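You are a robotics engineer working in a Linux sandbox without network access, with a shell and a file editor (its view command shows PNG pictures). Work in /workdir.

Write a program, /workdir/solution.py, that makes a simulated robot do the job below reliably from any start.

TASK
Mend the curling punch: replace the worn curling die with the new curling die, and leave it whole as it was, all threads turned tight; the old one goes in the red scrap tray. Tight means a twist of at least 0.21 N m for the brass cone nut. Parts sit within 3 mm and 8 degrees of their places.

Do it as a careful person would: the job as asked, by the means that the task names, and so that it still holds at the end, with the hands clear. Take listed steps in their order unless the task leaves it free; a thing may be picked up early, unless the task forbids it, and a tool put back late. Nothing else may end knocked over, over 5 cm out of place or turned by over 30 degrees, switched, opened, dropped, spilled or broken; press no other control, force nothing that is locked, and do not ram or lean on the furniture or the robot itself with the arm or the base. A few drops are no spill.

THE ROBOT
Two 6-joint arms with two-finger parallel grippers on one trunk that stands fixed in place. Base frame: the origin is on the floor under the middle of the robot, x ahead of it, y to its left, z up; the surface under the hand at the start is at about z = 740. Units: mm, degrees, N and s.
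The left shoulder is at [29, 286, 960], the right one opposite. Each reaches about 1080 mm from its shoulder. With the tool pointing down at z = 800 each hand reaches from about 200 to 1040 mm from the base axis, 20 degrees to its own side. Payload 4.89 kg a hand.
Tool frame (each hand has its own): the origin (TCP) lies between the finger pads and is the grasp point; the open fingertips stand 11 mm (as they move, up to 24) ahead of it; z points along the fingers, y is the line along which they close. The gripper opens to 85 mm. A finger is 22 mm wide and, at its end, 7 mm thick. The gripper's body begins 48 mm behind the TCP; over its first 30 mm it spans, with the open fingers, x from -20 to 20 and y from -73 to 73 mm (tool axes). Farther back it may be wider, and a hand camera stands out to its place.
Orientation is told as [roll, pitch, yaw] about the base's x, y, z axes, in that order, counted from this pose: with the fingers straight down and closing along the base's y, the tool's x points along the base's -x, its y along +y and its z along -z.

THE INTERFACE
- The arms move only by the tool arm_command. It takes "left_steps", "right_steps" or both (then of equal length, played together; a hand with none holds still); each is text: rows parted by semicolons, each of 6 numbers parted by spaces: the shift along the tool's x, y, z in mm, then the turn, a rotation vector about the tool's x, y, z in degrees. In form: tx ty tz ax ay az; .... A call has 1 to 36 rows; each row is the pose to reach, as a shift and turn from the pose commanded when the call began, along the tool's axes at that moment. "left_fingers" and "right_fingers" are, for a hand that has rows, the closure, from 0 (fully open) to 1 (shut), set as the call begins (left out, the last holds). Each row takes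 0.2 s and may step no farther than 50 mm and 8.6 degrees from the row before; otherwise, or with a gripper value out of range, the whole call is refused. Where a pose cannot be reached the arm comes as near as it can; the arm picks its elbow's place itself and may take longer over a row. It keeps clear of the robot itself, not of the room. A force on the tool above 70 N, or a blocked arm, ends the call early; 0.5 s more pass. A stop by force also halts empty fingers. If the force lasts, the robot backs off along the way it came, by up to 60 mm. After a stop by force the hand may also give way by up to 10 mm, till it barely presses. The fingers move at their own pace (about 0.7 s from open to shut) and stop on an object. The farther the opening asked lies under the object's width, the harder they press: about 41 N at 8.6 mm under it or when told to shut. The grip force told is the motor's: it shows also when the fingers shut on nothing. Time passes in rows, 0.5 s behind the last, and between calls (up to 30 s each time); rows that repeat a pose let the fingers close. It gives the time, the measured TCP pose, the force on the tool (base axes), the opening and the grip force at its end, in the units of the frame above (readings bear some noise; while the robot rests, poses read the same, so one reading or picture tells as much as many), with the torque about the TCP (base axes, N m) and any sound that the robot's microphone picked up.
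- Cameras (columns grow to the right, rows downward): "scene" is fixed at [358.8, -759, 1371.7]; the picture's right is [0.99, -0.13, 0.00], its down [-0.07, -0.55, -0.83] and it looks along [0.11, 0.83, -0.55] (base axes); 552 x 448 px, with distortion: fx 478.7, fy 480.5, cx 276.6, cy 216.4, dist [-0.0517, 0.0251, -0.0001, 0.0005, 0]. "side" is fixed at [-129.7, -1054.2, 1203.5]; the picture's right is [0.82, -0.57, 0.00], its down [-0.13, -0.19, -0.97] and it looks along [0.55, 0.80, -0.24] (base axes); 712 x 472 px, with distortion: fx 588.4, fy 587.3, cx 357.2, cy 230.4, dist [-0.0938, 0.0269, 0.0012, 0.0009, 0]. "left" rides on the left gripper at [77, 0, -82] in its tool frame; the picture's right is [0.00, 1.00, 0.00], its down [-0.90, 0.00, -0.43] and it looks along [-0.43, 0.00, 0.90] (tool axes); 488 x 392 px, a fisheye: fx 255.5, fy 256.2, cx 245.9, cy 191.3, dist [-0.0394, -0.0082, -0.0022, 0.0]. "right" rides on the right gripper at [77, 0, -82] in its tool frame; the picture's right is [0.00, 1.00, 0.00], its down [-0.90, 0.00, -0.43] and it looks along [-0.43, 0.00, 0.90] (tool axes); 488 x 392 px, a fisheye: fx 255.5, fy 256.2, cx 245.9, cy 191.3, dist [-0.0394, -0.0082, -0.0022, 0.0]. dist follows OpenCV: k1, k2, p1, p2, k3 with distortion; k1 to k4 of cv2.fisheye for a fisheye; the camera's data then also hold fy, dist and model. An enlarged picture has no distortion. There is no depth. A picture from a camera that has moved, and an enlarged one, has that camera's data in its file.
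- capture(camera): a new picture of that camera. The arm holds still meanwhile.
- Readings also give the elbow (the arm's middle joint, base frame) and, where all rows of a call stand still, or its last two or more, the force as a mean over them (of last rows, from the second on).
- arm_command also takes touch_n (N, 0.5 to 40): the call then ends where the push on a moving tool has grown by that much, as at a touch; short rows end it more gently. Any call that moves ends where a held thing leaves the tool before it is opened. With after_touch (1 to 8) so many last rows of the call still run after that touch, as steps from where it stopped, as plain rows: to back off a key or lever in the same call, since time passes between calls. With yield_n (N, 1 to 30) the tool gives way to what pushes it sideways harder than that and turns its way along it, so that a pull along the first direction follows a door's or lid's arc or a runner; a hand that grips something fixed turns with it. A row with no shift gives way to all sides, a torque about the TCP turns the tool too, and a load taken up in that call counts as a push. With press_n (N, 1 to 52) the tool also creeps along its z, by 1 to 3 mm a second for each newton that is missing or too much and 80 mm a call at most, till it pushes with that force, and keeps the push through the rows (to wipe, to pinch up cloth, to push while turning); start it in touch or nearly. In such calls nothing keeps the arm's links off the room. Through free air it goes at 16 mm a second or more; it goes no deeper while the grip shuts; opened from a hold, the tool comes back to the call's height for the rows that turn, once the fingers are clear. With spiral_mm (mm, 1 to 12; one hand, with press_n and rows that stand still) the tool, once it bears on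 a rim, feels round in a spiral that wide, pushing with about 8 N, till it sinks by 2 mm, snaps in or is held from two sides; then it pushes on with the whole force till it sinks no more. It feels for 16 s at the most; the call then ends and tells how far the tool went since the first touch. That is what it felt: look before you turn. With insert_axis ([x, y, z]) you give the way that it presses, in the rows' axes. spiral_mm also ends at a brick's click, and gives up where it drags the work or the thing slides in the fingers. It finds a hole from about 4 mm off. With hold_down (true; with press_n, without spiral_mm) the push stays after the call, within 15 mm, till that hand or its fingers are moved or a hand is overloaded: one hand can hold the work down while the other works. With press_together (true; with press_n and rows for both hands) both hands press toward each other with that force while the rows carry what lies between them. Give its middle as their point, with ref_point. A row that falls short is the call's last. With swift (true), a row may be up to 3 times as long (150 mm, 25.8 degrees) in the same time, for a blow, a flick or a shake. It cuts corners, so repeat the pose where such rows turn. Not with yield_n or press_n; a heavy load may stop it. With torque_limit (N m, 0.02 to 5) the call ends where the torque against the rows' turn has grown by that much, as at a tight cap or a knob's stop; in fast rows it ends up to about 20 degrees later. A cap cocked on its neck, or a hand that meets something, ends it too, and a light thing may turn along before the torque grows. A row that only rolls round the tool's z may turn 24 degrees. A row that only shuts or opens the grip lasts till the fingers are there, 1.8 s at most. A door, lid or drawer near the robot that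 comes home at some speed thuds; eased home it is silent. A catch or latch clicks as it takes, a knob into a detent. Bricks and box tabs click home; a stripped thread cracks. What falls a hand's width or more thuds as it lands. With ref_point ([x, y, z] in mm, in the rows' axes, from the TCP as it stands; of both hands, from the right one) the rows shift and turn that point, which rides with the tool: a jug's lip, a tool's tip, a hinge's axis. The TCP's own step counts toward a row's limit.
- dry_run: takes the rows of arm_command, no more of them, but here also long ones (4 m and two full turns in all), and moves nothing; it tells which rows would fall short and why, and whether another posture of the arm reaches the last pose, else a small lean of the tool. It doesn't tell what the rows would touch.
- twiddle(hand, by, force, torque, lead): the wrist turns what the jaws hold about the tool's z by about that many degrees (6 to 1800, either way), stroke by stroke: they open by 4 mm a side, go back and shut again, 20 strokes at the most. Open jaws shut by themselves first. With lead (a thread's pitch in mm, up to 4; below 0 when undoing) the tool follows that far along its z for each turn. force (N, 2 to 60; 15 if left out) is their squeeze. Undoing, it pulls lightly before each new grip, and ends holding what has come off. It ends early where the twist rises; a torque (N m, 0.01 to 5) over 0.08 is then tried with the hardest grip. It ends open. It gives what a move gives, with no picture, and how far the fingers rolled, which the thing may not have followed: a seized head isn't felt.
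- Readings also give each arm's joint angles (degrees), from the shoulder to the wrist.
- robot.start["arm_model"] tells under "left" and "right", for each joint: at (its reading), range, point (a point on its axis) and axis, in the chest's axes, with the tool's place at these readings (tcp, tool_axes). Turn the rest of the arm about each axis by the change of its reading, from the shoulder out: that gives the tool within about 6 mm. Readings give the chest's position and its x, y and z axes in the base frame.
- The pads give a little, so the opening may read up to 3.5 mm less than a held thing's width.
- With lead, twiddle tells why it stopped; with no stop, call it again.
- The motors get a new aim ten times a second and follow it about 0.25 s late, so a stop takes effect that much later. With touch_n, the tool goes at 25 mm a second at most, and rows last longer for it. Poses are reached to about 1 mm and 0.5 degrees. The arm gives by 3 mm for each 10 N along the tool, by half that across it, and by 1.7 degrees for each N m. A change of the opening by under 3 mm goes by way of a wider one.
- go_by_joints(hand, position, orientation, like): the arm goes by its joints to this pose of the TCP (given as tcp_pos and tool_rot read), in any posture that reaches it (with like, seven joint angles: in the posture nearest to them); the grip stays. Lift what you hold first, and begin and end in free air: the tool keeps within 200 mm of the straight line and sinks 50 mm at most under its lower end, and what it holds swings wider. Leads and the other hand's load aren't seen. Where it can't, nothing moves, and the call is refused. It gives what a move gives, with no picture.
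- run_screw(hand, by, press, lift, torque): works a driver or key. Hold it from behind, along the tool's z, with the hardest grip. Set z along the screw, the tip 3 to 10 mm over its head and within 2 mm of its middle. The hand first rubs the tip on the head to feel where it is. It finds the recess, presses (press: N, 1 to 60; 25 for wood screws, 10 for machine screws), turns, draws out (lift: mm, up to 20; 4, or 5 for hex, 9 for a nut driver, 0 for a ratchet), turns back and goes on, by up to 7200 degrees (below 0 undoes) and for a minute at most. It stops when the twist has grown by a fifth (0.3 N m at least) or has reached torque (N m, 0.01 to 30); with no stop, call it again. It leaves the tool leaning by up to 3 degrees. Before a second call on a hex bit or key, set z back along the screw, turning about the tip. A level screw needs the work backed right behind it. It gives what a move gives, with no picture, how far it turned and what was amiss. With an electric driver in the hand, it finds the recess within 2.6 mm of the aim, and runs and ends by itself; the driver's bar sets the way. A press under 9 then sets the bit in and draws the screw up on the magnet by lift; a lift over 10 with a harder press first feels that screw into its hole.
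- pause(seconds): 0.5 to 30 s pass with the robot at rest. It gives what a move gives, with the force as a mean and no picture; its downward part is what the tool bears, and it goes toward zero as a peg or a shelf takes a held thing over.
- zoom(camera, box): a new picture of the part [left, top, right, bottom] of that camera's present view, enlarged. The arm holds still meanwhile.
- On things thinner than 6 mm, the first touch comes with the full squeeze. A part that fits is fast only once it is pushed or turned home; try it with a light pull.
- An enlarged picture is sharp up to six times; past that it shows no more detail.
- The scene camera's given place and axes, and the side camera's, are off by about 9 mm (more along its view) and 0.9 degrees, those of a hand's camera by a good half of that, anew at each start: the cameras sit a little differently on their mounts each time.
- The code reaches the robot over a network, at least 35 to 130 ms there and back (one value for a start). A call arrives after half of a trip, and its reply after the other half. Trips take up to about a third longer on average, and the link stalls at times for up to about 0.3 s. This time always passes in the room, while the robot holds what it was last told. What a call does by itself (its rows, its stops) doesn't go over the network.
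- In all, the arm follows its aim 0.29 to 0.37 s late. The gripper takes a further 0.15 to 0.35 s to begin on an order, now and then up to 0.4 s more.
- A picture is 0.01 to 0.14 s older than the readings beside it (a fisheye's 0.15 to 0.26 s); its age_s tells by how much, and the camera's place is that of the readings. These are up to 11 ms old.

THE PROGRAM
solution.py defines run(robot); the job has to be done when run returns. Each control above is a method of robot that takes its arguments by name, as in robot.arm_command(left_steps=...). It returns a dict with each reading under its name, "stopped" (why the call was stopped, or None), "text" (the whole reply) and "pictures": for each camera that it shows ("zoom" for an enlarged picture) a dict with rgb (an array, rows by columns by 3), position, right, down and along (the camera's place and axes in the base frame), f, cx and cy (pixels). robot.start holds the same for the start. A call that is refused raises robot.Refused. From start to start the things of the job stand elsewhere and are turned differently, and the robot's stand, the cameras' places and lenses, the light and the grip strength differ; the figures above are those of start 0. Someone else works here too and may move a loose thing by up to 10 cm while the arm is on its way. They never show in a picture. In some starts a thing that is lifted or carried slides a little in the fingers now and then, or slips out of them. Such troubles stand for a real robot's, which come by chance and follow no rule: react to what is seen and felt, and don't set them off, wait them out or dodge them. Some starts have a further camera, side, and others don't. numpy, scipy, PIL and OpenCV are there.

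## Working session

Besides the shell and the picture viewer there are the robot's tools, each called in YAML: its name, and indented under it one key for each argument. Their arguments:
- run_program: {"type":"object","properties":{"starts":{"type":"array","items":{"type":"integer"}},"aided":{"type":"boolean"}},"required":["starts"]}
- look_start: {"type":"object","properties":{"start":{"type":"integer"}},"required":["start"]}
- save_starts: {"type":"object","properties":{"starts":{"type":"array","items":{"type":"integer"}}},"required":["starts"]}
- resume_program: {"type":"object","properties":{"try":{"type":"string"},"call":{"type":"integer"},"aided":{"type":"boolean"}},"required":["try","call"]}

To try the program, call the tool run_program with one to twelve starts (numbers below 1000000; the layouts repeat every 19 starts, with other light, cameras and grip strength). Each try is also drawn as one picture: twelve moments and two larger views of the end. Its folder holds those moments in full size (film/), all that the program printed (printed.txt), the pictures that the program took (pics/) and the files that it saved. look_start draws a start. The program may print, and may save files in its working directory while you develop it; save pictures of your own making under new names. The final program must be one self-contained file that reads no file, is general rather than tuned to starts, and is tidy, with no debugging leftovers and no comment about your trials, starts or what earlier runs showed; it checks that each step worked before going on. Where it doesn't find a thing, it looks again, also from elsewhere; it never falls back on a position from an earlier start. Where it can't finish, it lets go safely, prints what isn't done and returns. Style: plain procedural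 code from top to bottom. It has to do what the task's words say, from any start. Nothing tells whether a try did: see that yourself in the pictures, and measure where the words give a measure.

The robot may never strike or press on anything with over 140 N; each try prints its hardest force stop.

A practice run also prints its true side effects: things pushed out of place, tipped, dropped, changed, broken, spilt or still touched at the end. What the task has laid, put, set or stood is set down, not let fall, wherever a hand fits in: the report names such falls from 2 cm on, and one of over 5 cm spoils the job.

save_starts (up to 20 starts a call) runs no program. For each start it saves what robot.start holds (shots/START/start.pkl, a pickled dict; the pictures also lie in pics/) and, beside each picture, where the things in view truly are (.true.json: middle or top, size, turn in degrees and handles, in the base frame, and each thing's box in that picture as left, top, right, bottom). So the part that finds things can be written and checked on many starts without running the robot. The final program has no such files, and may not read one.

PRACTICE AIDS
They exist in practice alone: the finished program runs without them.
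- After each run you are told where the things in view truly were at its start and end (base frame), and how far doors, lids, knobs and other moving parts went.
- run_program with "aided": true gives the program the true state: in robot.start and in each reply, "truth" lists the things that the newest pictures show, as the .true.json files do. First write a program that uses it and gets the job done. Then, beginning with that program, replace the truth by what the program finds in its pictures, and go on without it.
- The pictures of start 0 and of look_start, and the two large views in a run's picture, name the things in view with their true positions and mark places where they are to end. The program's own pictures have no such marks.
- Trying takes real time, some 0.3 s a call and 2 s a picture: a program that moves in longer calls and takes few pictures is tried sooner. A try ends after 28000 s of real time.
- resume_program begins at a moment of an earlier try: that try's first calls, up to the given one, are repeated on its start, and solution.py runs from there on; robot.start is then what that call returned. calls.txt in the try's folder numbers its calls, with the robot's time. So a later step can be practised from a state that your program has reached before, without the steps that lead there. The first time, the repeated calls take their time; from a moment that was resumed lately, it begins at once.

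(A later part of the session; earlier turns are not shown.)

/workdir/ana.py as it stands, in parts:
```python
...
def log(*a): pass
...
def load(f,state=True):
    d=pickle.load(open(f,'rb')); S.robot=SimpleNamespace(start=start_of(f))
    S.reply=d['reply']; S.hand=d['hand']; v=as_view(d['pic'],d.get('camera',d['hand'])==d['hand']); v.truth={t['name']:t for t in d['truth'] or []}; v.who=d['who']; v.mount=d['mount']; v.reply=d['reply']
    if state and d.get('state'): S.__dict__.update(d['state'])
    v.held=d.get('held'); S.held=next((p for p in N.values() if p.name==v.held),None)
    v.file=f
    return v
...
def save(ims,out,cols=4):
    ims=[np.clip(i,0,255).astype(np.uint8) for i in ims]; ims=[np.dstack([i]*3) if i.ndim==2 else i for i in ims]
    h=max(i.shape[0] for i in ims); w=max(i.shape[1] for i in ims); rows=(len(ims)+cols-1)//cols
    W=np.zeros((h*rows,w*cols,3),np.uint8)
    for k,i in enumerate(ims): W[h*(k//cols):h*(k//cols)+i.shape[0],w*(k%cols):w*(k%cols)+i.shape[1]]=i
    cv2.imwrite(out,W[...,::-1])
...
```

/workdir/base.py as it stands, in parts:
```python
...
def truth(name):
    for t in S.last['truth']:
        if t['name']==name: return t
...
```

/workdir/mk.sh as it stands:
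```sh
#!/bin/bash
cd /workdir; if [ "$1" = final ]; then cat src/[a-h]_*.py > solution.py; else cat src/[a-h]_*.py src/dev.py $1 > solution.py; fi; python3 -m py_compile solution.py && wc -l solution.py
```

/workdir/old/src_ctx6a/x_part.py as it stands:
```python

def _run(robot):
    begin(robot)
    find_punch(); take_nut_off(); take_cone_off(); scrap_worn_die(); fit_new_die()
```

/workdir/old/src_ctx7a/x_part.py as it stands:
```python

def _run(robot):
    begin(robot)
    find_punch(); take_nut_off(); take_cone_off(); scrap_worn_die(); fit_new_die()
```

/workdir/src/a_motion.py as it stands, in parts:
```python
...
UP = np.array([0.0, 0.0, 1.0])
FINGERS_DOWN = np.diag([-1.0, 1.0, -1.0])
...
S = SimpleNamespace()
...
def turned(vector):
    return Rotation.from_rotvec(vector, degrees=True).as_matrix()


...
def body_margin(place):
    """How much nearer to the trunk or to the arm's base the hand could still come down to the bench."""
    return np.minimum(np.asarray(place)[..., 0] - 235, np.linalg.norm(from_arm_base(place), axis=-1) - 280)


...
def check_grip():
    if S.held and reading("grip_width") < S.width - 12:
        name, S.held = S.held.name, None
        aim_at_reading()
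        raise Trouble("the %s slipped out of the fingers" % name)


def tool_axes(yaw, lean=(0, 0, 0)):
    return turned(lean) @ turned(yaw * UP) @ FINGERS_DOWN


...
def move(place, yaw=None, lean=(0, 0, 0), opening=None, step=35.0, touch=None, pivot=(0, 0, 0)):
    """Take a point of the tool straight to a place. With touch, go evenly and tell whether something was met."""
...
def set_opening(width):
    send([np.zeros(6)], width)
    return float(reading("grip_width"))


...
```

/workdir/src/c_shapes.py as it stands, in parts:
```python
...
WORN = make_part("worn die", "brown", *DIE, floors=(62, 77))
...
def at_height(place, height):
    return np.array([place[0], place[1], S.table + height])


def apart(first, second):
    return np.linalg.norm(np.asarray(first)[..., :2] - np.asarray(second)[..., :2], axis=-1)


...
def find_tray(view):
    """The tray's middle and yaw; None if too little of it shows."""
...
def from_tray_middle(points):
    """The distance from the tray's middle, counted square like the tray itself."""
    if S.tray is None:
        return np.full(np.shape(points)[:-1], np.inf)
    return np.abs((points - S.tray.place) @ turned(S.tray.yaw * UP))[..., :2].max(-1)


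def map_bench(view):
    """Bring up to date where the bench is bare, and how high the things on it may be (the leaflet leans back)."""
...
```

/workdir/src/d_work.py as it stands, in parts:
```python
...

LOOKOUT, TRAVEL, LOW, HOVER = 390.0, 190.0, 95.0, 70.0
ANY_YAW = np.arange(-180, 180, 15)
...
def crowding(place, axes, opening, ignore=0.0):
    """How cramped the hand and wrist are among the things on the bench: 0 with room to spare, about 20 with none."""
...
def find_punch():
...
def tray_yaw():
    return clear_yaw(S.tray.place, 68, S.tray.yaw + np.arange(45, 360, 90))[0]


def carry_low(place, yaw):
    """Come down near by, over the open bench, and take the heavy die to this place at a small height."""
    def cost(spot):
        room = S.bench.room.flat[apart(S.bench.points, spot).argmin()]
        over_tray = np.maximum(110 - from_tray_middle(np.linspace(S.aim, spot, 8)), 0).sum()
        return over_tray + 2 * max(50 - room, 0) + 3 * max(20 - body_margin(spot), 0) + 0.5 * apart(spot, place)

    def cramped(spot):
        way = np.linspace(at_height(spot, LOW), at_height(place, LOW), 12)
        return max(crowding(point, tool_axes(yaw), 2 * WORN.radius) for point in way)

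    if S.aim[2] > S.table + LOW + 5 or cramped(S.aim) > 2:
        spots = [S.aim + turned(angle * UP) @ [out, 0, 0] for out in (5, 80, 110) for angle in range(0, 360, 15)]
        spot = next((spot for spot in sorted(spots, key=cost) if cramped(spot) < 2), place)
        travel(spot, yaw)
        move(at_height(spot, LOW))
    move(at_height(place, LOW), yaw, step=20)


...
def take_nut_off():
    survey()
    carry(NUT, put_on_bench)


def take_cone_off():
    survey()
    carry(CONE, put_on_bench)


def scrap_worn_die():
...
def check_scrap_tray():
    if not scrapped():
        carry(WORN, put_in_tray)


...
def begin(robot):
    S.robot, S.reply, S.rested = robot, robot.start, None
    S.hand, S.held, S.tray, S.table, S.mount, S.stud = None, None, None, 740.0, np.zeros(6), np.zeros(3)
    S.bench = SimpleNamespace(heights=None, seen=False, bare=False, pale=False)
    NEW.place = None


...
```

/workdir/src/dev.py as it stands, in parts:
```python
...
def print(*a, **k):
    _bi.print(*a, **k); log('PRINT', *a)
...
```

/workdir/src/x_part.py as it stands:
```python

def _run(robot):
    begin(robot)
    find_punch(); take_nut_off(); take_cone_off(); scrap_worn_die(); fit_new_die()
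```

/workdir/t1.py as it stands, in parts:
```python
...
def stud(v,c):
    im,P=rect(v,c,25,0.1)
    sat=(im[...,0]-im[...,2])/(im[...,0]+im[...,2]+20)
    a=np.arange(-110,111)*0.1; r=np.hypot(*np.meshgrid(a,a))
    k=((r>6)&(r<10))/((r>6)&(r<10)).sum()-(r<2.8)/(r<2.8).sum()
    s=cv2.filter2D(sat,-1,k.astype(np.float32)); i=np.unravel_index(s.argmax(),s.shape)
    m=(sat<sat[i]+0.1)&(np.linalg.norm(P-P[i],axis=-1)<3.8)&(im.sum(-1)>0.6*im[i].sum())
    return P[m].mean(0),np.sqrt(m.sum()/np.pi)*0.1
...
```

View /workdir/pics/m.png

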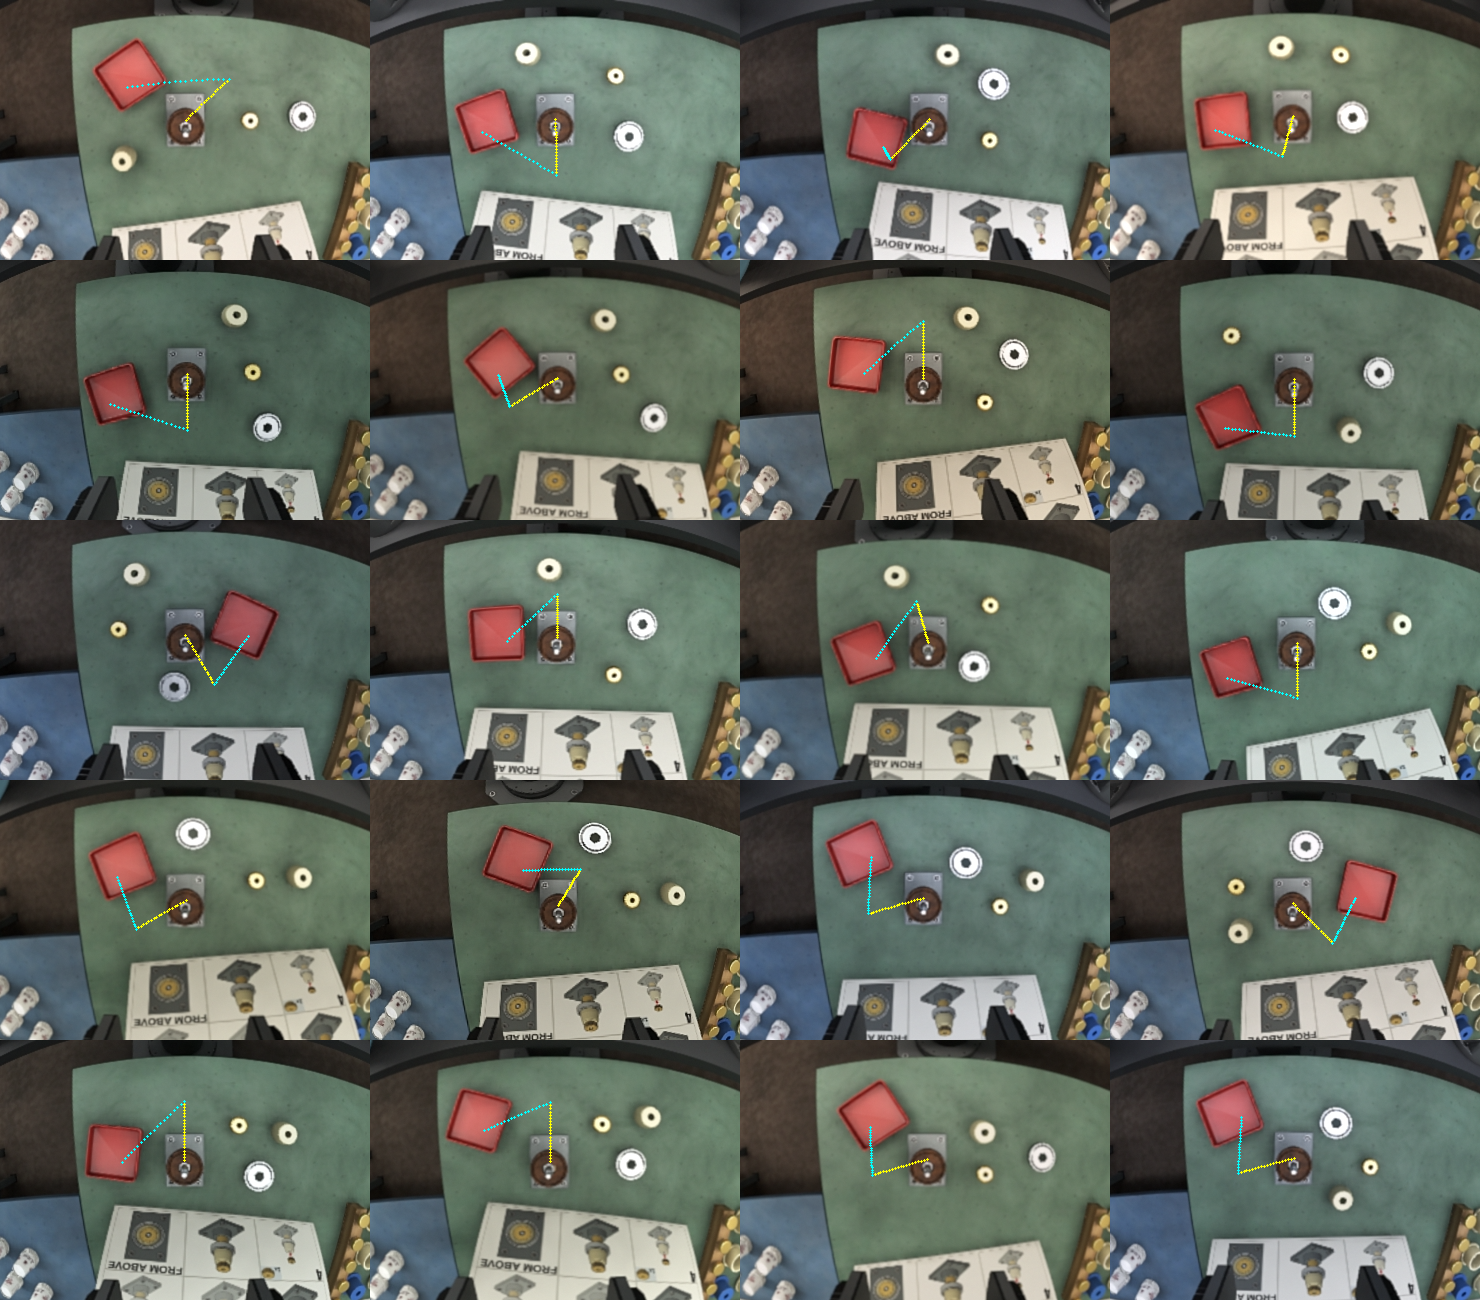

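```bash
cd /workdir && cat > t25.py <<'E'
from ana import *
import ana
d='runs/027_start59'
ns=[int(l.split()[0][1:]) for l in open(d+'/log.txt') if ' capture ' in l and 'survey' in l]
S.bench=SimpleNamespace(heights=None,seen=False,bare=False,pale=False)
for n in ns[:3]:
    v=load('%s/v%03d.pkl'%(d,n)); S.held=None; S.tray=find_tray(v); map_bench(v)
S.held=WORN; S.hold=SimpleNamespace(axes=FINGERS_DOWN,middle=np.array([0,0,15.])); S.aim=at_height(S.stud,190); S.yaw=0.
yaw=tray_yaw(); place=S.tray.place+turned(yaw*UP)@[25,0,0]
print(S.stud,S.tray,yaw)
def cost(spot):
    room = S.bench.room.flat[apart(S.bench.points, spot).argmin()]
    over_tray = np.maximum(110 - from_tray_middle(np.linspace(S.aim, spot, 8)), 0).sum()
    return over_tray + 2 * max(50 - room, 0) + 3 * max(20 - body_margin(spot), 0) + 0.5 * apart(spot, place)
spots = [S.aim + turned(angle * UP) @ [out, 0, 0] for out in (5, 80, 110) for angle in range(0, 360, 15)]
for spot in sorted(spots,key=cost)[:45]:
    way = np.linspace(at_height(spot, LOW), at_height(place, LOW), 12)
    print((spot-S.aim)[:2].round(), '%.0f'%cost(spot), np.round([crowding(point, tool_axes(yaw), 2 * WORN.radius) for point in way],1))
E
python3 t25.py
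```

```text
[384.96  60.65 868.95] namespace(place=array([418.96, -41.35, 751.45]), yaw=75) 29.999999999999986
[95. 55.] 104 [ 0.   0.   0.   0.   0.   0.   0.7  9.8 17.9 15.8  8.1  0.8]
[78. 78.] 111 [ 0.   0.   0.   0.   0.   0.   2.7 12.1 18.6 15.1 11.1  0.8]
[106.  28.] 129 [ 0.   0.   0.   0.   0.   0.   1.9 11.3 19.2 14.5  5.1  0.8]
[21. 77.] 134 [ 0.   1.   1.9  4.1  5.  19.2 39.1 39.7 40.9 19.  12.7  0.8]
[40. 69.] 137 [ 0.   0.   0.   0.   1.3 19.  40.1 30.3 25.1 17.8 10.2  0.8]
[ 0. 80.] 143 [12.5 36.2 35.  29.8 20.6 21.3 35.3 35.8 37.2 19.3 15.5  0.8]
[77. 21.] 147 [ 0.   0.   0.   0.   1.8  6.3 17.3 16.8 16.6 16.6  4.9  0.8]
[-21.  77.] 147 [17.3 34.6 44.8 36.  25.1 20.4 35.3 41.4 39.8 20.9 18.2  0.8]
[110.   0.] 149 [ 3.   0.4  0.   0.   0.   0.3  4.5 10.4 11.8  7.2  2.8  0.8]
[57. 57.] 151 [ 0.   0.   0.   0.   0.9 12.  33.5 36.2 19.4 15.1  8.1  0.8]
[69. 40.] 155 [ 0.   0.   0.   0.   0.9  7.6 15.5 18.7 16.6 18.4  6.5  0.8]
[55. 95.] 160 [ 0.5  0.   0.   0.   0.   0.   5.5 40.6 35.1 16.1 12.9  0.8]
[80.  0.] 162 [ 0.   0.   0.   0.9  4.8 14.3 18.1 17.4 19.  11.9  3.9  0.8]
[-106.   28.] 164 [ 0.   0.   0.   0.1  0.5  1.5 23.1 38.5 39.9 19.4 18.8  0.8]
[-110.    0.] 164 [ 0.   0.   0.   0.   0.   0.9 30.3 39.8 34.1 17.7 15.9  0.8]
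[-40.  69.] 168 [16.3 38.  41.3 36.5 23.3 24.1 33.2 40.3 39.2 20.2 17.   0.8]
[-106.  -28.] 168 [ 0.   0.   0.   0.   0.   0.   5.8 29.5 20.5 17.1 11.6  0.8]
[-95. -55.] 181 [ 0.   0.   0.   0.   0.   0.   3.3 15.8 17.4 15.8  8.1  0.8]
[-95.  55.] 185 [ 0.   1.9  5.8 24.  21.6 19.3 24.3 40.8 39.4 25.5 16.5  0.8]
[-57.  57.] 185 [17.4 42.8 43.1 40.9 22.7 18.8 27.6 39.6 43.5 20.2 17.3  0.8]
[  0. 110.] 200 [ 0.   1.8  5.3 19.7 22.5 25.6 19.1 40.  35.9 26.6 16.   0.8]
[-28. 106.] 200 [ 0.2 16.5 20.7 39.5 45.6 17.1 23.1 40.6 42.1 41.2 18.6  0.8]
[ 28. 106.] 208 [ 4.6  1.9  0.   0.   0.2  1.2 20.7 39.7 34.  19.2 15.2  0.8]
[-80.   0.] 211 [ 0.   0.   0.   0.   3.1 22.8 34.9 34.5 35.3 19.8 13.5  0.8]
[-78.  78.] 212 [ 0.4 17.4 19.2 43.3 40.6 23.8 18.4 36.6 39.8 36.8 17.4  0.8]
[-77.  21.] 213 [ 0.   2.   5.8  9.7  7.6 20.6 42.9 39.3 36.6 20.  14.3  0.8]
[-69.  40.] 213 [13.4 29.7 41.9 23.5 21.4 23.8 38.1 42.  39.2 19.2 15.3  0.8]
[-78. -78.] 218 [ 0.   0.   0.   0.   0.   0.   4.3 19.9 17.9 15.9  5.3  0.8]
[-77. -21.] 230 [ 0.   0.   0.   0.   1.6 24.8 33.7 38.8 20.3 19.2 11.2  0.8]
[-55.  95.] 237 [ 0.  14.  21.3 43.5 40.4 20.5 22.1 38.5 43.2 35.  16.5  0.8]
[ 77. -21.] 242 [ 0.   0.4  4.1 10.  13.6 16.1 17.9 16.5 12.8  7.2  3.1  0.8]
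[106. -28.] 245 [0.1 0.  0.  0.  0.2 2.1 5.1 6.6 6.7 3.6 1.4 0.8]
[-69. -40.] 265 [ 0.   0.   0.   0.   1.9 12.9 30.4 20.2 16.7 17.4  8.6  0.8]
[1. 5.] 297 [21.5 24.7 23.4 38.5 43.1 39.2 39.3 36.8 19.5 16.7  9.6  0.8]
[2. 4.] 297 [24.  20.6 29.2 38.1 37.4 40.9 38.1 35.8 18.9 16.3  9.5  0.8]
[0. 5.] 298 [22.4 21.1 30.  34.6 43.9 41.  42.6 36.7 19.8 17.1  9.7  0.8]
[4. 4.] 298 [18.2 22.7 28.1 35.3 40.5 42.7 37.  33.2 18.4 15.9  9.4  0.8]
[-1.  5.] 300 [21.3 20.8 25.9 36.5 43.5 44.2 42.8 39.9 19.5 17.3  9.7  0.8]
[4. 2.] 301 [26.2 24.2 26.3 39.9 44.8 40.5 40.3 31.  19.  15.5  9.2  0.8]
[-2.  4.] 303 [24.4 22.7 27.7 36.2 40.1 40.7 41.2 42.6 18.8 17.4  9.7  0.8]
[5. 1.] 304 [20.6 24.1 33.3 42.2 40.5 39.5 42.9 29.1 19.6 15.1  9.1  0.8]
[-4.  4.] 307 [23.2 22.5 27.7 41.6 41.1 41.8 39.2 42.8 18.1 17.3  9.7  0.8]
[5. 0.] 308 [22.2 25.5 33.6 39.7 37.5 42.3 44.7 27.2 20.2 14.8  8.9  0.8]
[-4.  2.] 312 [22.2 23.4 24.3 36.9 42.8 44.7 39.9 41.3 17.4 17.   9.6  0.8]
[-57. -57.] 313 [ 0.   0.   0.   0.   4.  11.4 17.1 19.3 16.2 12.2  6.3  0.8]
```

```bash
cd /workdir && sed -i 's/390.0, 190.0, 95.0, 70.0/390.0, 190.0, 104.0, 70.0/; s/cramped(S.aim) > 2:/cramped(S.aim) > 6:/; s/if cramped(spot) < 2)/if cramped(spot) < 6)/' src/d_work.py && python3 t24.py | awk '{print $1,$3,$7,$10,$14,$16,$18,$19}' | column -c 160; python3 t25.py | head -8
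```

```text
[384.96  60.65 868.95] namespace(place=array([418.96, -41.35, 751.45]), yaw=75) 29.999999999999986
[95. 55.] 104 [0.  0.  0.  0.  0.  0.  0.5 2.3 5.3 1.9 0.  0. ]
[78. 78.] 111 [ 0.   0.   0.   0.   0.   0.   2.   9.8 12.1  6.3  0.1  0. ]
[106.  28.] 129 [0.  0.  0.  0.  0.  0.  0.  0.4 1.3 0.1 0.  0. ]
[21. 77.] 134 [ 0.   0.4  1.8  4.1  5.  19.2 38.8 38.2 40.9 17.5  0.4  0. ]
[40. 69.] 137 [ 0.   0.   0.   0.   1.3 18.8 40.1 29.1 24.9 11.3  0.2  0. ]
[ 0. 80.] 143 [ 5.4 34.3 30.2 29.8 20.6 21.3 35.3 35.6 35.6 19.1  0.6  0. ]
[77. 21.] 147 [0.  0.  0.  0.  1.8 4.7 7.  8.8 4.5 0.8 0.  0. ]bash: column: command not found
```

```bash
cd /workdir && python3 t24.py | awk '{printf "%s yaw%s tray%s/%s stud%s len%s cr%s %s\n", $1,$3,$7,$10,$14,$16,$18,$19}'
```

```text
015_start19 yaw-14 tray128/128 stud81 len169 cr6.0 0.5s
015_start20 yaw-29 tray106/125 stud93 len169 cr0.0 0.4s
015_start21 yaw29 tray90/90 stud85 len129 cr2.1 0.6s
015_start22 yaw-45 tray111/132 stud79 len140 cr0.0 0.5s
015_start24 yaw-29 tray114/142 stud103 len160 cr0.0 0.4s
015_start25 yaw-8 tray92/92 stud95 len120 cr0.0 0.5s
015_start26 yaw33 tray125/130 stud84 len146 cr5.3 0.4s
015_start27 yaw-23 tray103/143 stud109 len137 cr0.0 0.5s
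015_start28 yaw24 tray75/90 stud97 len114 cr0.0 1.3s
015_start29 yaw45 tray110/110 stud59 len126 cr0.0 1.1s
015_start30 yaw62 tray122/122 stud63 len133 cr0.2 0.8s
018_start31 yaw-30 tray105/133 stud105 len145 cr0.0 0.4s
018_start32 yaw-26 tray102/102 stud107 len108 cr0.0 0.5s
018_start33 yaw21 tray104/104 stud68 len105 cr0.1 1.6s
018_start34 yaw65 tray116/127 stud103 len109 cr0.0 0.5s
018_start35 yaw-54 tray96/132 stud95 len125 cr0.0 0.5s
018_start36 yaw35 tray116/134 stud80 len161 cr0.0 0.4s
018_start37 yaw23 tray113/152 stud102 len129 cr0.0 0.4s
018_start38 yaw-14 tray126/126 stud100 len119 cr0.0 0.4s
021_start34 yaw66 tray116/127 stud103 len109 cr0.0 0.4s
021_start39 yaw-30 tray125/125 stud92 len170 cr0.4 0.4s
021_start40 yaw29 tray90/90 stud77 len150 cr5.2 0.5s
021_start41 yaw45 tray105/132 stud83 len154 cr0.0 0.4s
021_start42 yaw-17 tray101/101 stud108 len118 cr0.0 0.5s
021_start43 yaw-30 tray114/142 stud103 len160 cr0.0 0.5s
021_start44 yaw-9 tray92/92 stud95 len120 cr0.0 0.5s
024_start31 yaw-30 tray105/133 stud105 len145 cr0.0 0.6s
024_start45 yaw35 tray120/131 stud85 len145 cr4.2 0.7s
024_start46 yaw-24 tray103/143 stud109 len137 cr0.0 0.7s
024_start47 yaw-66 tray91/91 stud71 len129 cr0.0 0.7s
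024_start48 yaw45 tray110/110 stud69 len148 cr0.0 0.5s
024_start49 yaw-27 tray123/123 stud86 len180 cr4.4 0.5s
024_start50 yaw-29 tray107/135 stud105 len147 cr0.0 0.4s
024_start51 yaw-26 tray101/101 stud107 len106 cr0.0 0.5s
027_start59 yaw29 tray90/90 stud77 len150 cr5.2 0.5s
027_start61 yaw-17 tray101/101 stud108 len118 cr0.0 0.6s
027_start63 yaw-9 tray92/92 stud95 len120 cr0.0 0.5s
031_start53 yaw-24 tray115/126 stud110 len98 cr0.0 0.5s
031_start56 yaw24 tray112/151 stud102 len129 cr0.0 0.6s
```

```bash
cd /workdir && ./mk.sh src/x_part.py
```

```text
1476 solution.py
```

run_program:
  starts: [59,48,47,49]
  aided: true

```text
start 59: the program ran to its end; ended at 401 s after 208 calls; force stops 0; side effects: none; picture: runs/039_start59/film.png
truly, at the start (base frame, mm): new curling die middle [313.0, 177.0, 748.0], turned 102.0 degrees; nylon pilot cone middle [385.0, 60.0, 835.0], turned -90.0 degrees; brass cone nut middle [385.0, 60.0, 861.0], turned -90.0 degrees; worn curling die middle [385.0, 60.0, 810.0], turned -90.0 degrees; red scrap tray top [418.0, -39.0, 744.0], turned -106.0 degrees; brass ejector middle [595.0, 445.0, 774.0], turned -90.0 degrees; brass ejector middle [653.0, 445.0, 774.0], turned -90.0 degrees; brass ejector middle [537.0, 445.0, 774.0], turned -90.0 degrees; brass ejector middle [711.0, 445.0, 774.0], turned -90.0 degrees; brass ejector middle [479.0, 445.0, 774.0], turned -90.0 degrees; nylon cup mould middle [592.0, 528.0, 764.0], turned -90.0 degrees; blue clamp bell middle [695.0, 524.0, 765.0], turned -90.0 degrees; nylon cup mould middle [495.0, 528.0, 764.0], turned -90.0 degrees; curling punch leaflet middle [635.0, 153.0, 873.0], turned -98.0 degrees; red scrap tray middle [418.0, -39.0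, 751.0], turned -106.0 degrees; five-cup stack middle [600.0, -330.0, 773.0], turned -140.0 degrees
truly, at the end (base frame, mm): new curling die middle [385.0, 60.0, 810.0], turned 90.0 degrees; nylon pilot cone middle [422.0, 292.0, 757.0], turned -60.0 degrees; brass cone nut middle [406.0, 205.0, 749.0], turned 94.0 degrees; worn curling die middle [420.0, -38.0, 752.0], turned -55.0 degrees; red scrap tray top [418.0, -39.0, 744.0], turned -106.0 degrees; red scrap tray middle [418.0, -39.0, 751.0], turned -106.0 degrees; curling punch leaflet middle [635.0, 153.0, 873.0], turned -98.0 degrees; five-cup stack middle [570.0, -425.0, 773.0], turned -70.0 degrees; brass ejector middle [479.0, 445.0, 774.0], turned -90.0 degrees; five-cup stack middle [600.0, -330.0, 773.0], turned -140.0 degrees; five-cup stack middle [675.0, -415.0, 773.0], turned -15.0 degrees; brass ejector middle [537.0, 445.0, 774.0], turned -90.0 degrees
Trying again: the new die slipped out of the fingers.
robot time 400.6 real 430

start 48: the program ran to its end; ended at 351 s after 188 calls; force stops 0; side effects: none; picture: runs/039_start48/film.png
truly, at the start (base frame, mm): new curling die middle [352.0, 67.0, 748.0], turned 67.0 degrees; nylon pilot cone middle [385.0, -90.0, 835.0], turned -90.0 degrees; brass cone nut middle [385.0, -90.0, 861.0], turned -90.0 degrees; worn curling die middle [385.0, -90.0, 810.0], turned -90.0 degrees; red scrap tray top [374.0, -198.0, 744.0], turned -90.0 degrees; curling punch leaflet middle [627.0, -50.0, 873.0], turned -91.0 degrees; brass ejector middle [595.0, 295.0, 774.0], turned -90.0 degrees; brass ejector middle [653.0, 295.0, 774.0], turned -90.0 degrees; brass ejector middle [537.0, 295.0, 774.0], turned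 -90.0 degrees; brass ejector middle [711.0, 295.0, 774.0], turned -90.0 degrees; brass ejector middle [479.0, 295.0, 774.0], turned -90.0 degrees; five-cup stack middle [600.0, -480.0, 773.0], turned -140.0 degrees; five-cup stack middle [705.0, -470.0, 773.0], turned -90.0 degrees; nylon cup mould middle [592.0, 378.0, 764.0], turned -90.0 degrees; blue clamp bell middle [695.0, 374.0, 765.0], turned -90.0 degrees; nylon cup mould middle [495.0, 378.0, 764.0], turned -90.0 degrees
truly, at the end (base frame, mm): new curling die middle [385.0, -90.0, 810.0], turned 89.0 degrees; nylon pilot cone middle [421.0, 139.0, 757.0], turned -90.0 degrees; brass cone nut middle [428.0, 16.0, 749.0], turned 87.0 degrees; worn curling die middle [375.0, -198.0, 752.0], turned -45.0 degrees; red scrap tray top [374.0, -198.0, 744.0], turned -90.0 degrees; red scrap tray middle [374.0, -198.0, 751.0], turned -90.0 degrees; curling punch leaflet middle [627.0, -50.0, 873.0], turned -91.0 degrees; nylon cup mould middle [495.0, 475.0, 764.0], turned -90.0 degrees; nylon cup mould middle [495.0, 378.0, 764.0], turned -90.0 degrees; nylon cup mould middle [592.0, 475.0, 764.0], turned -90.0 degrees; brass ejector middle [479.0, 295.0, 774.0], turned -90.0 degrees; brass ejector middle [537.0, 295.0, 774.0], turned -90.0 degrees; nylon cup mould middle [592.0, 378.0, 764.0], turned -90.0 degrees; brass ejector middle [595.0, 295.0, 774.0], turned -90.0 degrees; nylon cup mould middle [689.0, 475.0, 764.0], turned -90.0 degrees
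robot time 350.8 real 395

start 47: the program ran to its end; ended at 359 s after 188 calls; force stops 0; side effects: none; picture: runs/039_start47/film.png
truly, at the start (base frame, mm): new curling die middle [631.0, 40.0, 748.0], turned 98.0 degrees; nylon pilot cone middle [535.0, 60.0, 835.0], turned -90.0 degrees; brass cone nut middle [535.0, 60.0, 861.0], turned -90.0 degrees; worn curling die middle [535.0, 60.0, 810.0], turned -90.0 degrees; red scrap tray top [512.0, 166.0, 744.0], turned -20.0 degrees; brass ejector middle [629.0, 445.0, 774.0], turned -90.0 degrees; brass ejector middle [687.0, 445.0, 774.0], turned -90.0 degrees; brass ejector middle [745.0, 445.0, 774.0], turned -90.0 degrees; brass ejector middle [803.0, 445.0, 774.0], turned -90.0 degrees; nylon cup mould middle [645.0, 528.0, 764.0], turned -90.0 degrees; red scrap tray middle [512.0, 166.0, 751.0], turned -20.0 degrees; curling punch leaflet middle [820.0, 113.0, 873.0], turned -91.0 degrees; brass ejector middle [861.0, 445.0, 774.0], turned -90.0 degrees; nylon cup mould middle [742.0, 528.0, 764.0], turned -90.0 degrees; five-cup stack middle [750.0, -330.0, 773.0], turned -140.0 degrees; blue clamp bell middle [845.0, 524.0, 765.0], turned -90.0 degrees
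truly, at the end (base frame, mm): new curling die middle [535.0, 60.0, 810.0], turned 90.0 degrees; nylon pilot cone middle [571.0, -44.0, 757.0], turned -120.0 degrees; brass cone nut middle [483.0, -38.0, 749.0], turned 131.0 degrees; worn curling die middle [511.0, 165.0, 752.0], turned -156.0 degrees; red scrap tray top [512.0, 166.0, 744.0], turned -20.0 degrees; red scrap tray middle [512.0, 166.0, 751.0], turned -20.0 degrees; curling punch leaflet middle [820.0, 113.0, 873.0], turned -91.0 degrees; brass ejector middle [629.0, 445.0, 774.0], turned -90.0 degrees; brass ejector middle [687.0, 445.0, 774.0], turned -90.0 degrees
robot time 358.4 real 395

start 49: the program ran to its end; ended at 363 s after 188 calls; force stops 0; side effects: none; picture: runs/039_start49/film.png
truly, at the start (base frame, mm): new curling die middle [527.0, 197.0, 748.0], turned -134.0 degrees; nylon pilot cone middle [485.0, 110.0, 835.0], turned -90.0 degrees; brass cone nut middle [485.0, 110.0, 861.0], turned -90.0 degrees; worn curling die middle [485.0, 110.0, 810.0], turned -90.0 degrees; red scrap tray top [502.0, -11.0, 744.0], turned -73.0 degrees; brass ejector middle [579.0, 495.0, 774.0], turned -90.0 degrees; brass ejector middle [637.0, 495.0, 774.0], turned -90.0 degrees; brass ejector middle [695.0, 495.0, 774.0], turned -90.0 degrees; red scrap tray middle [502.0, -11.0, 751.0], turned -73.0 degrees; brass ejector middle [753.0, 495.0, 774.0], turned -90.0 degrees; five-cup stack middle [700.0, -280.0, 773.0], turned -140.0 degrees; nylon cup mould middle [595.0, 578.0, 764.0], turned -90.0 degrees; curling punch leaflet middle [707.0, 170.0, 873.0], turned -91.0 degrees; nylon cup mould middle [692.0, 578.0, 764.0], turned -90.0 degrees; brass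 ejector middle [811.0, 495.0, 774.0], turned -90.0 degrees; five-cup stack middle [670.0, -375.0, 773.0], turned -70.0 degrees
truly, at the end (base frame, mm): new curling die middle [485.0, 110.0, 810.0], turned -89.0 degrees; nylon pilot cone middle [461.0, 314.0, 757.0], turned -75.0 degrees; brass cone nut middle [428.0, 235.0, 749.0], turned 156.0 degrees; worn curling die middle [503.0, -12.0, 752.0], turned -114.0 degrees; red scrap tray top [502.0, -11.0, 744.0], turned -73.0 degrees; red scrap tray middle [502.0, -11.0, 751.0], turned -73.0 degrees; curling punch leaflet middle [707.0, 170.0, 873.0], turned -91.0 degrees; brass ejector middle [579.0, 495.0, 774.0], turned -90.0 degrees; five-cup stack middle [670.0, -375.0, 773.0], turned -70.0 degrees; brass ejector middle [637.0, 495.0, 774.0], turned -90.0 degrees
robot time 363.1 real 395
```

```bash
cd /workdir; for s in 59 47; do grep -n -A14 'carry_low' runs/039_start$s/log.txt | grep -v fit_ | cut -c1-210 | head -22; echo; done; python3 - <<'E'
from ana import *
ims=[]
for d in sorted(glob.glob('runs/039_*')):
    n=[int(l.split()[0][1:]) for l in open(d+'/log.txt') if ' capture ' in l and 'tray_stands' in l][0]
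    v=load('%s/v%03d.pkl'%(d,n)); t=find_tray(v); print(d,t,v.truth['red scrap tray']['centre']); ims.append(v.rgb)
save(ims,'pics/m.png',2)
E
```

```text
153:#143 move<travel<carry_low<tray_stands t=275.2 p=[480.1, 115.7, 930.2] r=[-0.1, 0.0, 29.9] F=[-0.1, -0.3, -2.4] T=[0.0, -0.01, -0.02] w=57.6 g=41.2 
154:#144 move<carry_low<tray_stands<put_in_tray t=277.0 p=[479.9, 115.9, 843.9] r=[-0.1, 0.0, 29.8] F=[0.0, 0.8, -3.4] T=[0.01, -0.01, 0.0] w=57.6 g=41.0 
155:#145 move<carry_low<tray_stands<put_in_tray t=279.8 p=[439.5, -28.5, 844.2] r=[-0.1, 0.0, 29.8] F=[0.0, -0.2, -2.8] T=[-0.01, 0.0, -0.01] w=57.6 g=41.3 
156-#147 capture wide_view<tray_stands<put_in_tray<carry new c 313 177 748 y102 t0 | nylon 422 292 757 y-60 t0 | brass 406 205 749 y94 t0 | worn  440 -28 827 y-55 t0 | red s 418 -39 751 y-106 t0
157-   >> find_tray place=[418.98, -37.45, 751.43] yaw=75 
158-#148 move<put_in_tray<carry<scrap_worn_die t=283.3 p=[418.2, -38.4, 844.5] r=[-0.1, 0.0, 29.8] F=[-0.6, 0.7, -2.1] T=[-0.01, -0.04, 0.03] w=57.6 g=41.4 
159-#150 zoom close_view<look_in_hand<set_down<put_in_tray new c 313 177 748 y102 t0 | nylon 422 292 757 y-60 t0 | brass 406 205 749 y94 t0 | worn  418 -38 827 y-55 t0 | red s 418 -39 751 y-106 t0
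161-#151 move<bring<set_down<put_in_tray t=287.9 p=[418.9, -39.2, 826.2] r=[-0.1, 0.0, 29.8] F=[0.5, 0.7, -2.9] T=[0.0, 0.03, -0.02] w=57.6 g=41.2 
162-#152 move<bring<set_down<put_in_tray t=291.3 p=[418.9, -38.3, 777.3] r=[-0.1, 0.0, 29.8] F=[0.0, 0.5, -3.2] T=[-0.01, 0.02, -0.01] w=57.6 g=41.3 
163-#153 move<bring<set_down<put_in_tray t=293.6 p=[419.8, -38.0, 769.5] r=[0.0, 0.0, 29.8] F=[0.3, -0.3, -2.8] T=[0.01, 0.02, -0.03] w=57.6 g=41.3 stopped in row 8 (left hand): TOUCH
164-#154 set_opening<release<set_down<put_in_tray t=295.0 p=[419.8, -38.1, 769.7] r=[-0.1, 0.0, 29.8] F=[0.5, -0.5, 0.0] T=[-0.02, 0.01, 0.0] w=68.1 g=0.1 
165-#155 move<look_back<put_in_tray<carry t=297.0 p=[418.5, -38.3, 814.8] r=[-0.1, 0.0, 29.8] F=[-0.8, -0.5, 0.7] T=[-0.02, -0.01, 0.0] w=68.1 g=0.0 
166-#157 zoom close_view<look_at<look_back<put_in_tray new c 313 177 748 y102 t0 | nylon 422 292 757 y-60 t0 | brass 406 205 749 y94 t0 | worn  420 -38 752 y-55 t0 | red s 418 -39 751 y-106 t0
168-#158 move<travel<lookouts<scrapped t=302.6 p=[419.4, -39.1, 1130.6] r=[-0.1, 0.0, 29.8] F=[0.1, 0.7, -0.3] T=[0.02, 0.04, -0.01] w=68.1 g=0.1 
169-#159 move<travel<lookouts<scrapped t=304.6 p=[384.2, 60.5, 1130.9] r=[-0.2, -0.1, -0.1] F=[-1.0, 0.1, -0.1] T=[-0.04, 0.0, 0.0] w=68.1 g=0.0 

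152:#142 move<travel<carry_low<tray_stands t=269.9 p=[425.1, 60.3, 930.5] r=[-0.1, 0.0, -66.0] F=[-0.1, 0.0, -3.1] T=[0.0, 0.0, 0.02] w=57.7 g=36.4 
153:#143 move<carry_low<tray_stands<put_in_tray t=271.7 p=[426.0, 60.3, 844.4] r=[-0.1, 0.0, -65.9] F=[-0.2, 0.8, -3.4] T=[-0.01, -0.01, 0.01] w=57.7 g=36.3 
154:#144 move<carry_low<tray_stands<put_in_tray t=274.2 p=[523.3, 143.4, 843.4] r=[-0.1, 0.0, -65.9] F=[0.0, -0.7, -2.1] T=[0.02, 0.01, 0.0] w=57.7 g=36.2 
155-#146 capture wide_view<tray_stands<put_in_tray<carry new c 631 40 748 y98 t0 | nylon 571 -44 757 y-120 t0 | brass 483 -38 749 y131 t0 | worn  523 144 830 y-156 t0 | red s 512 166 751 y-20 t0
156-   >> find_tray place=[510.92, 164.43, 750.55] yaw=69 
157-#147 move<put_in_tray<carry<scrap_worn_die t=277.7 p=[511.0, 164.1, 843.5] r=[-0.1, 0.0, -65.9] F=[0.4, 1.2, -3.4] T=[0.0, 0.0, -0.05] w=57.7 g=36.2 
158-#149 zoom close_view<look_in_hand<set_down<put_in_tray new c 631 40 748 y98 t0 | nylon 571 -44 757 y-120 t0 | brass 483 -38 749 y131 t0 | worn  511 164 830 y-156 t0 | red s 512 166 751 y-20 t0
160-#150 move<bring<set_down<put_in_tray t=282.2 p=[511.5, 164.1, 823.0] r=[-0.1, 0.0, -65.9] F=[-0.2, 0.2, -2.7] T=[-0.04, 0.02, 0.02] w=57.7 g=37.5 
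161-#151 move<bring<set_down<put_in_tray t=285.5 p=[510.6, 164.6, 775.3] r=[-0.1, 0.0, -65.9] F=[-0.6, 0.7, -3.6] T=[-0.01, -0.01, 0.0] w=57.7 g=37.1 
162-#152 move<bring<set_down<put_in_tray t=287.8 p=[510.7, 164.6, 765.9] r=[-0.1, 0.0, -65.9] F=[0.0, -0.2, -2.6] T=[0.0, 0.0, 0.0] w=57.7 g=36.3 stopped in row 8 (left hand): TOUCH
163-#153 set_opening<release<set_down<put_in_tray t=289.1 p=[510.7, 164.5, 766.0] r=[-0.1, 0.0, -65.9] F=[-0.8, -0.7, 0.6] T=[-0.01, 0.0, 0.0] w=68.4 g=0.1 
164-#154 move<look_back<put_in_tray<carry t=291.1 p=[511.6, 163.6, 814.4] r=[-0.1, 0.0, -65.9] F=[0.0, -0.2, 0.0] T=[0.01, -0.02, 0.03] w=68.4 g=0.0 
165-#156 zoom close_view<look_at<look_back<put_in_tray new c 631 40 748 y98 t0 | nylon 571 -44 757 y-120 t0 | brass 483 -38 749 y131 t0 | worn  511 165 752 y-156 t0 | red s 512 166 751 y-20 t0
167-#157 move<travel<lookouts<scrapped t=296.7 p=[510.5, 163.8, 1129.0] r=[-0.1, 0.0, -65.9] F=[0.4, 0.0, -0.4] T=[0.0, -0.03, -0.02] w=68.4 g=0.1 
168-#158 move<travel<lookouts<scrapped t=299.4 p=[535.2, 60.9, 1129.2] r=[-0.1, 0.1, 0.2] F=[-0.1, 0.6, -0.2] T=[0.0, 0.02, 0.01] w=68.1 g=0.1 

runs/039_start47 namespace(place=array([510.92, 164.43, 750.55]), yaw=69) [512.0, 166.0, 751.0]
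runs/039_start48 namespace(place=array([ 375.08, -197.95,  750.85]), yaw=0) [374.0, -198.0, 751.0]
runs/039_start49 namespace(place=array([503.07, -12.09, 750.95]), yaw=18) [502.0, -11.0, 751.0]
runs/039_start59 namespace(place=array([418.98, -37.45, 751.43]), yaw=75) [418.0, -39.0, 751.0]
```

View /workdir/pics/m.png

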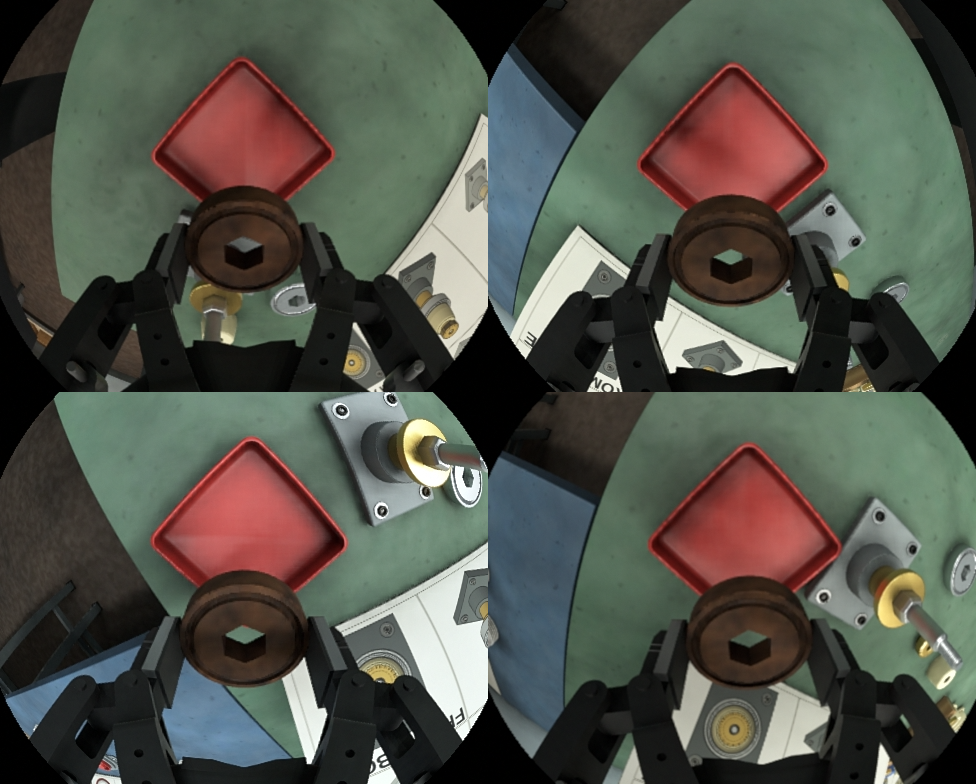

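```bash
cd /workdir && cat > src/x_low.py <<'E'

_orig_stands = tray_stands
_done = []
def tray_stands():
    r = _orig_stands()
    if not _done:
        _done.append(1)
        rng = np.random.default_rng(int(abs(S.stud[0] * 1000)))
        while True:
            spot = S.tray.place[:2] + rng.uniform(-50, 50, 2)
            if apart(spot, S.stud) > 95 and from_tray_middle(at_height(spot, 0)) > 15: break
        print('let fall at', ((at_height(spot, 0) - S.tray.place) @ turned(S.tray.yaw * UP)).round())
        move(at_height(spot, LOW)); set_opening(70); set_opening(0); check_grip()
    return r
def _run(robot):
    begin(robot)
    find_punch(); take_nut_off(); take_cone_off(); scrap_worn_die(); check_scrap_tray()
E
./mk.sh src/x_low.py
```

```text
1489 solution.py
```

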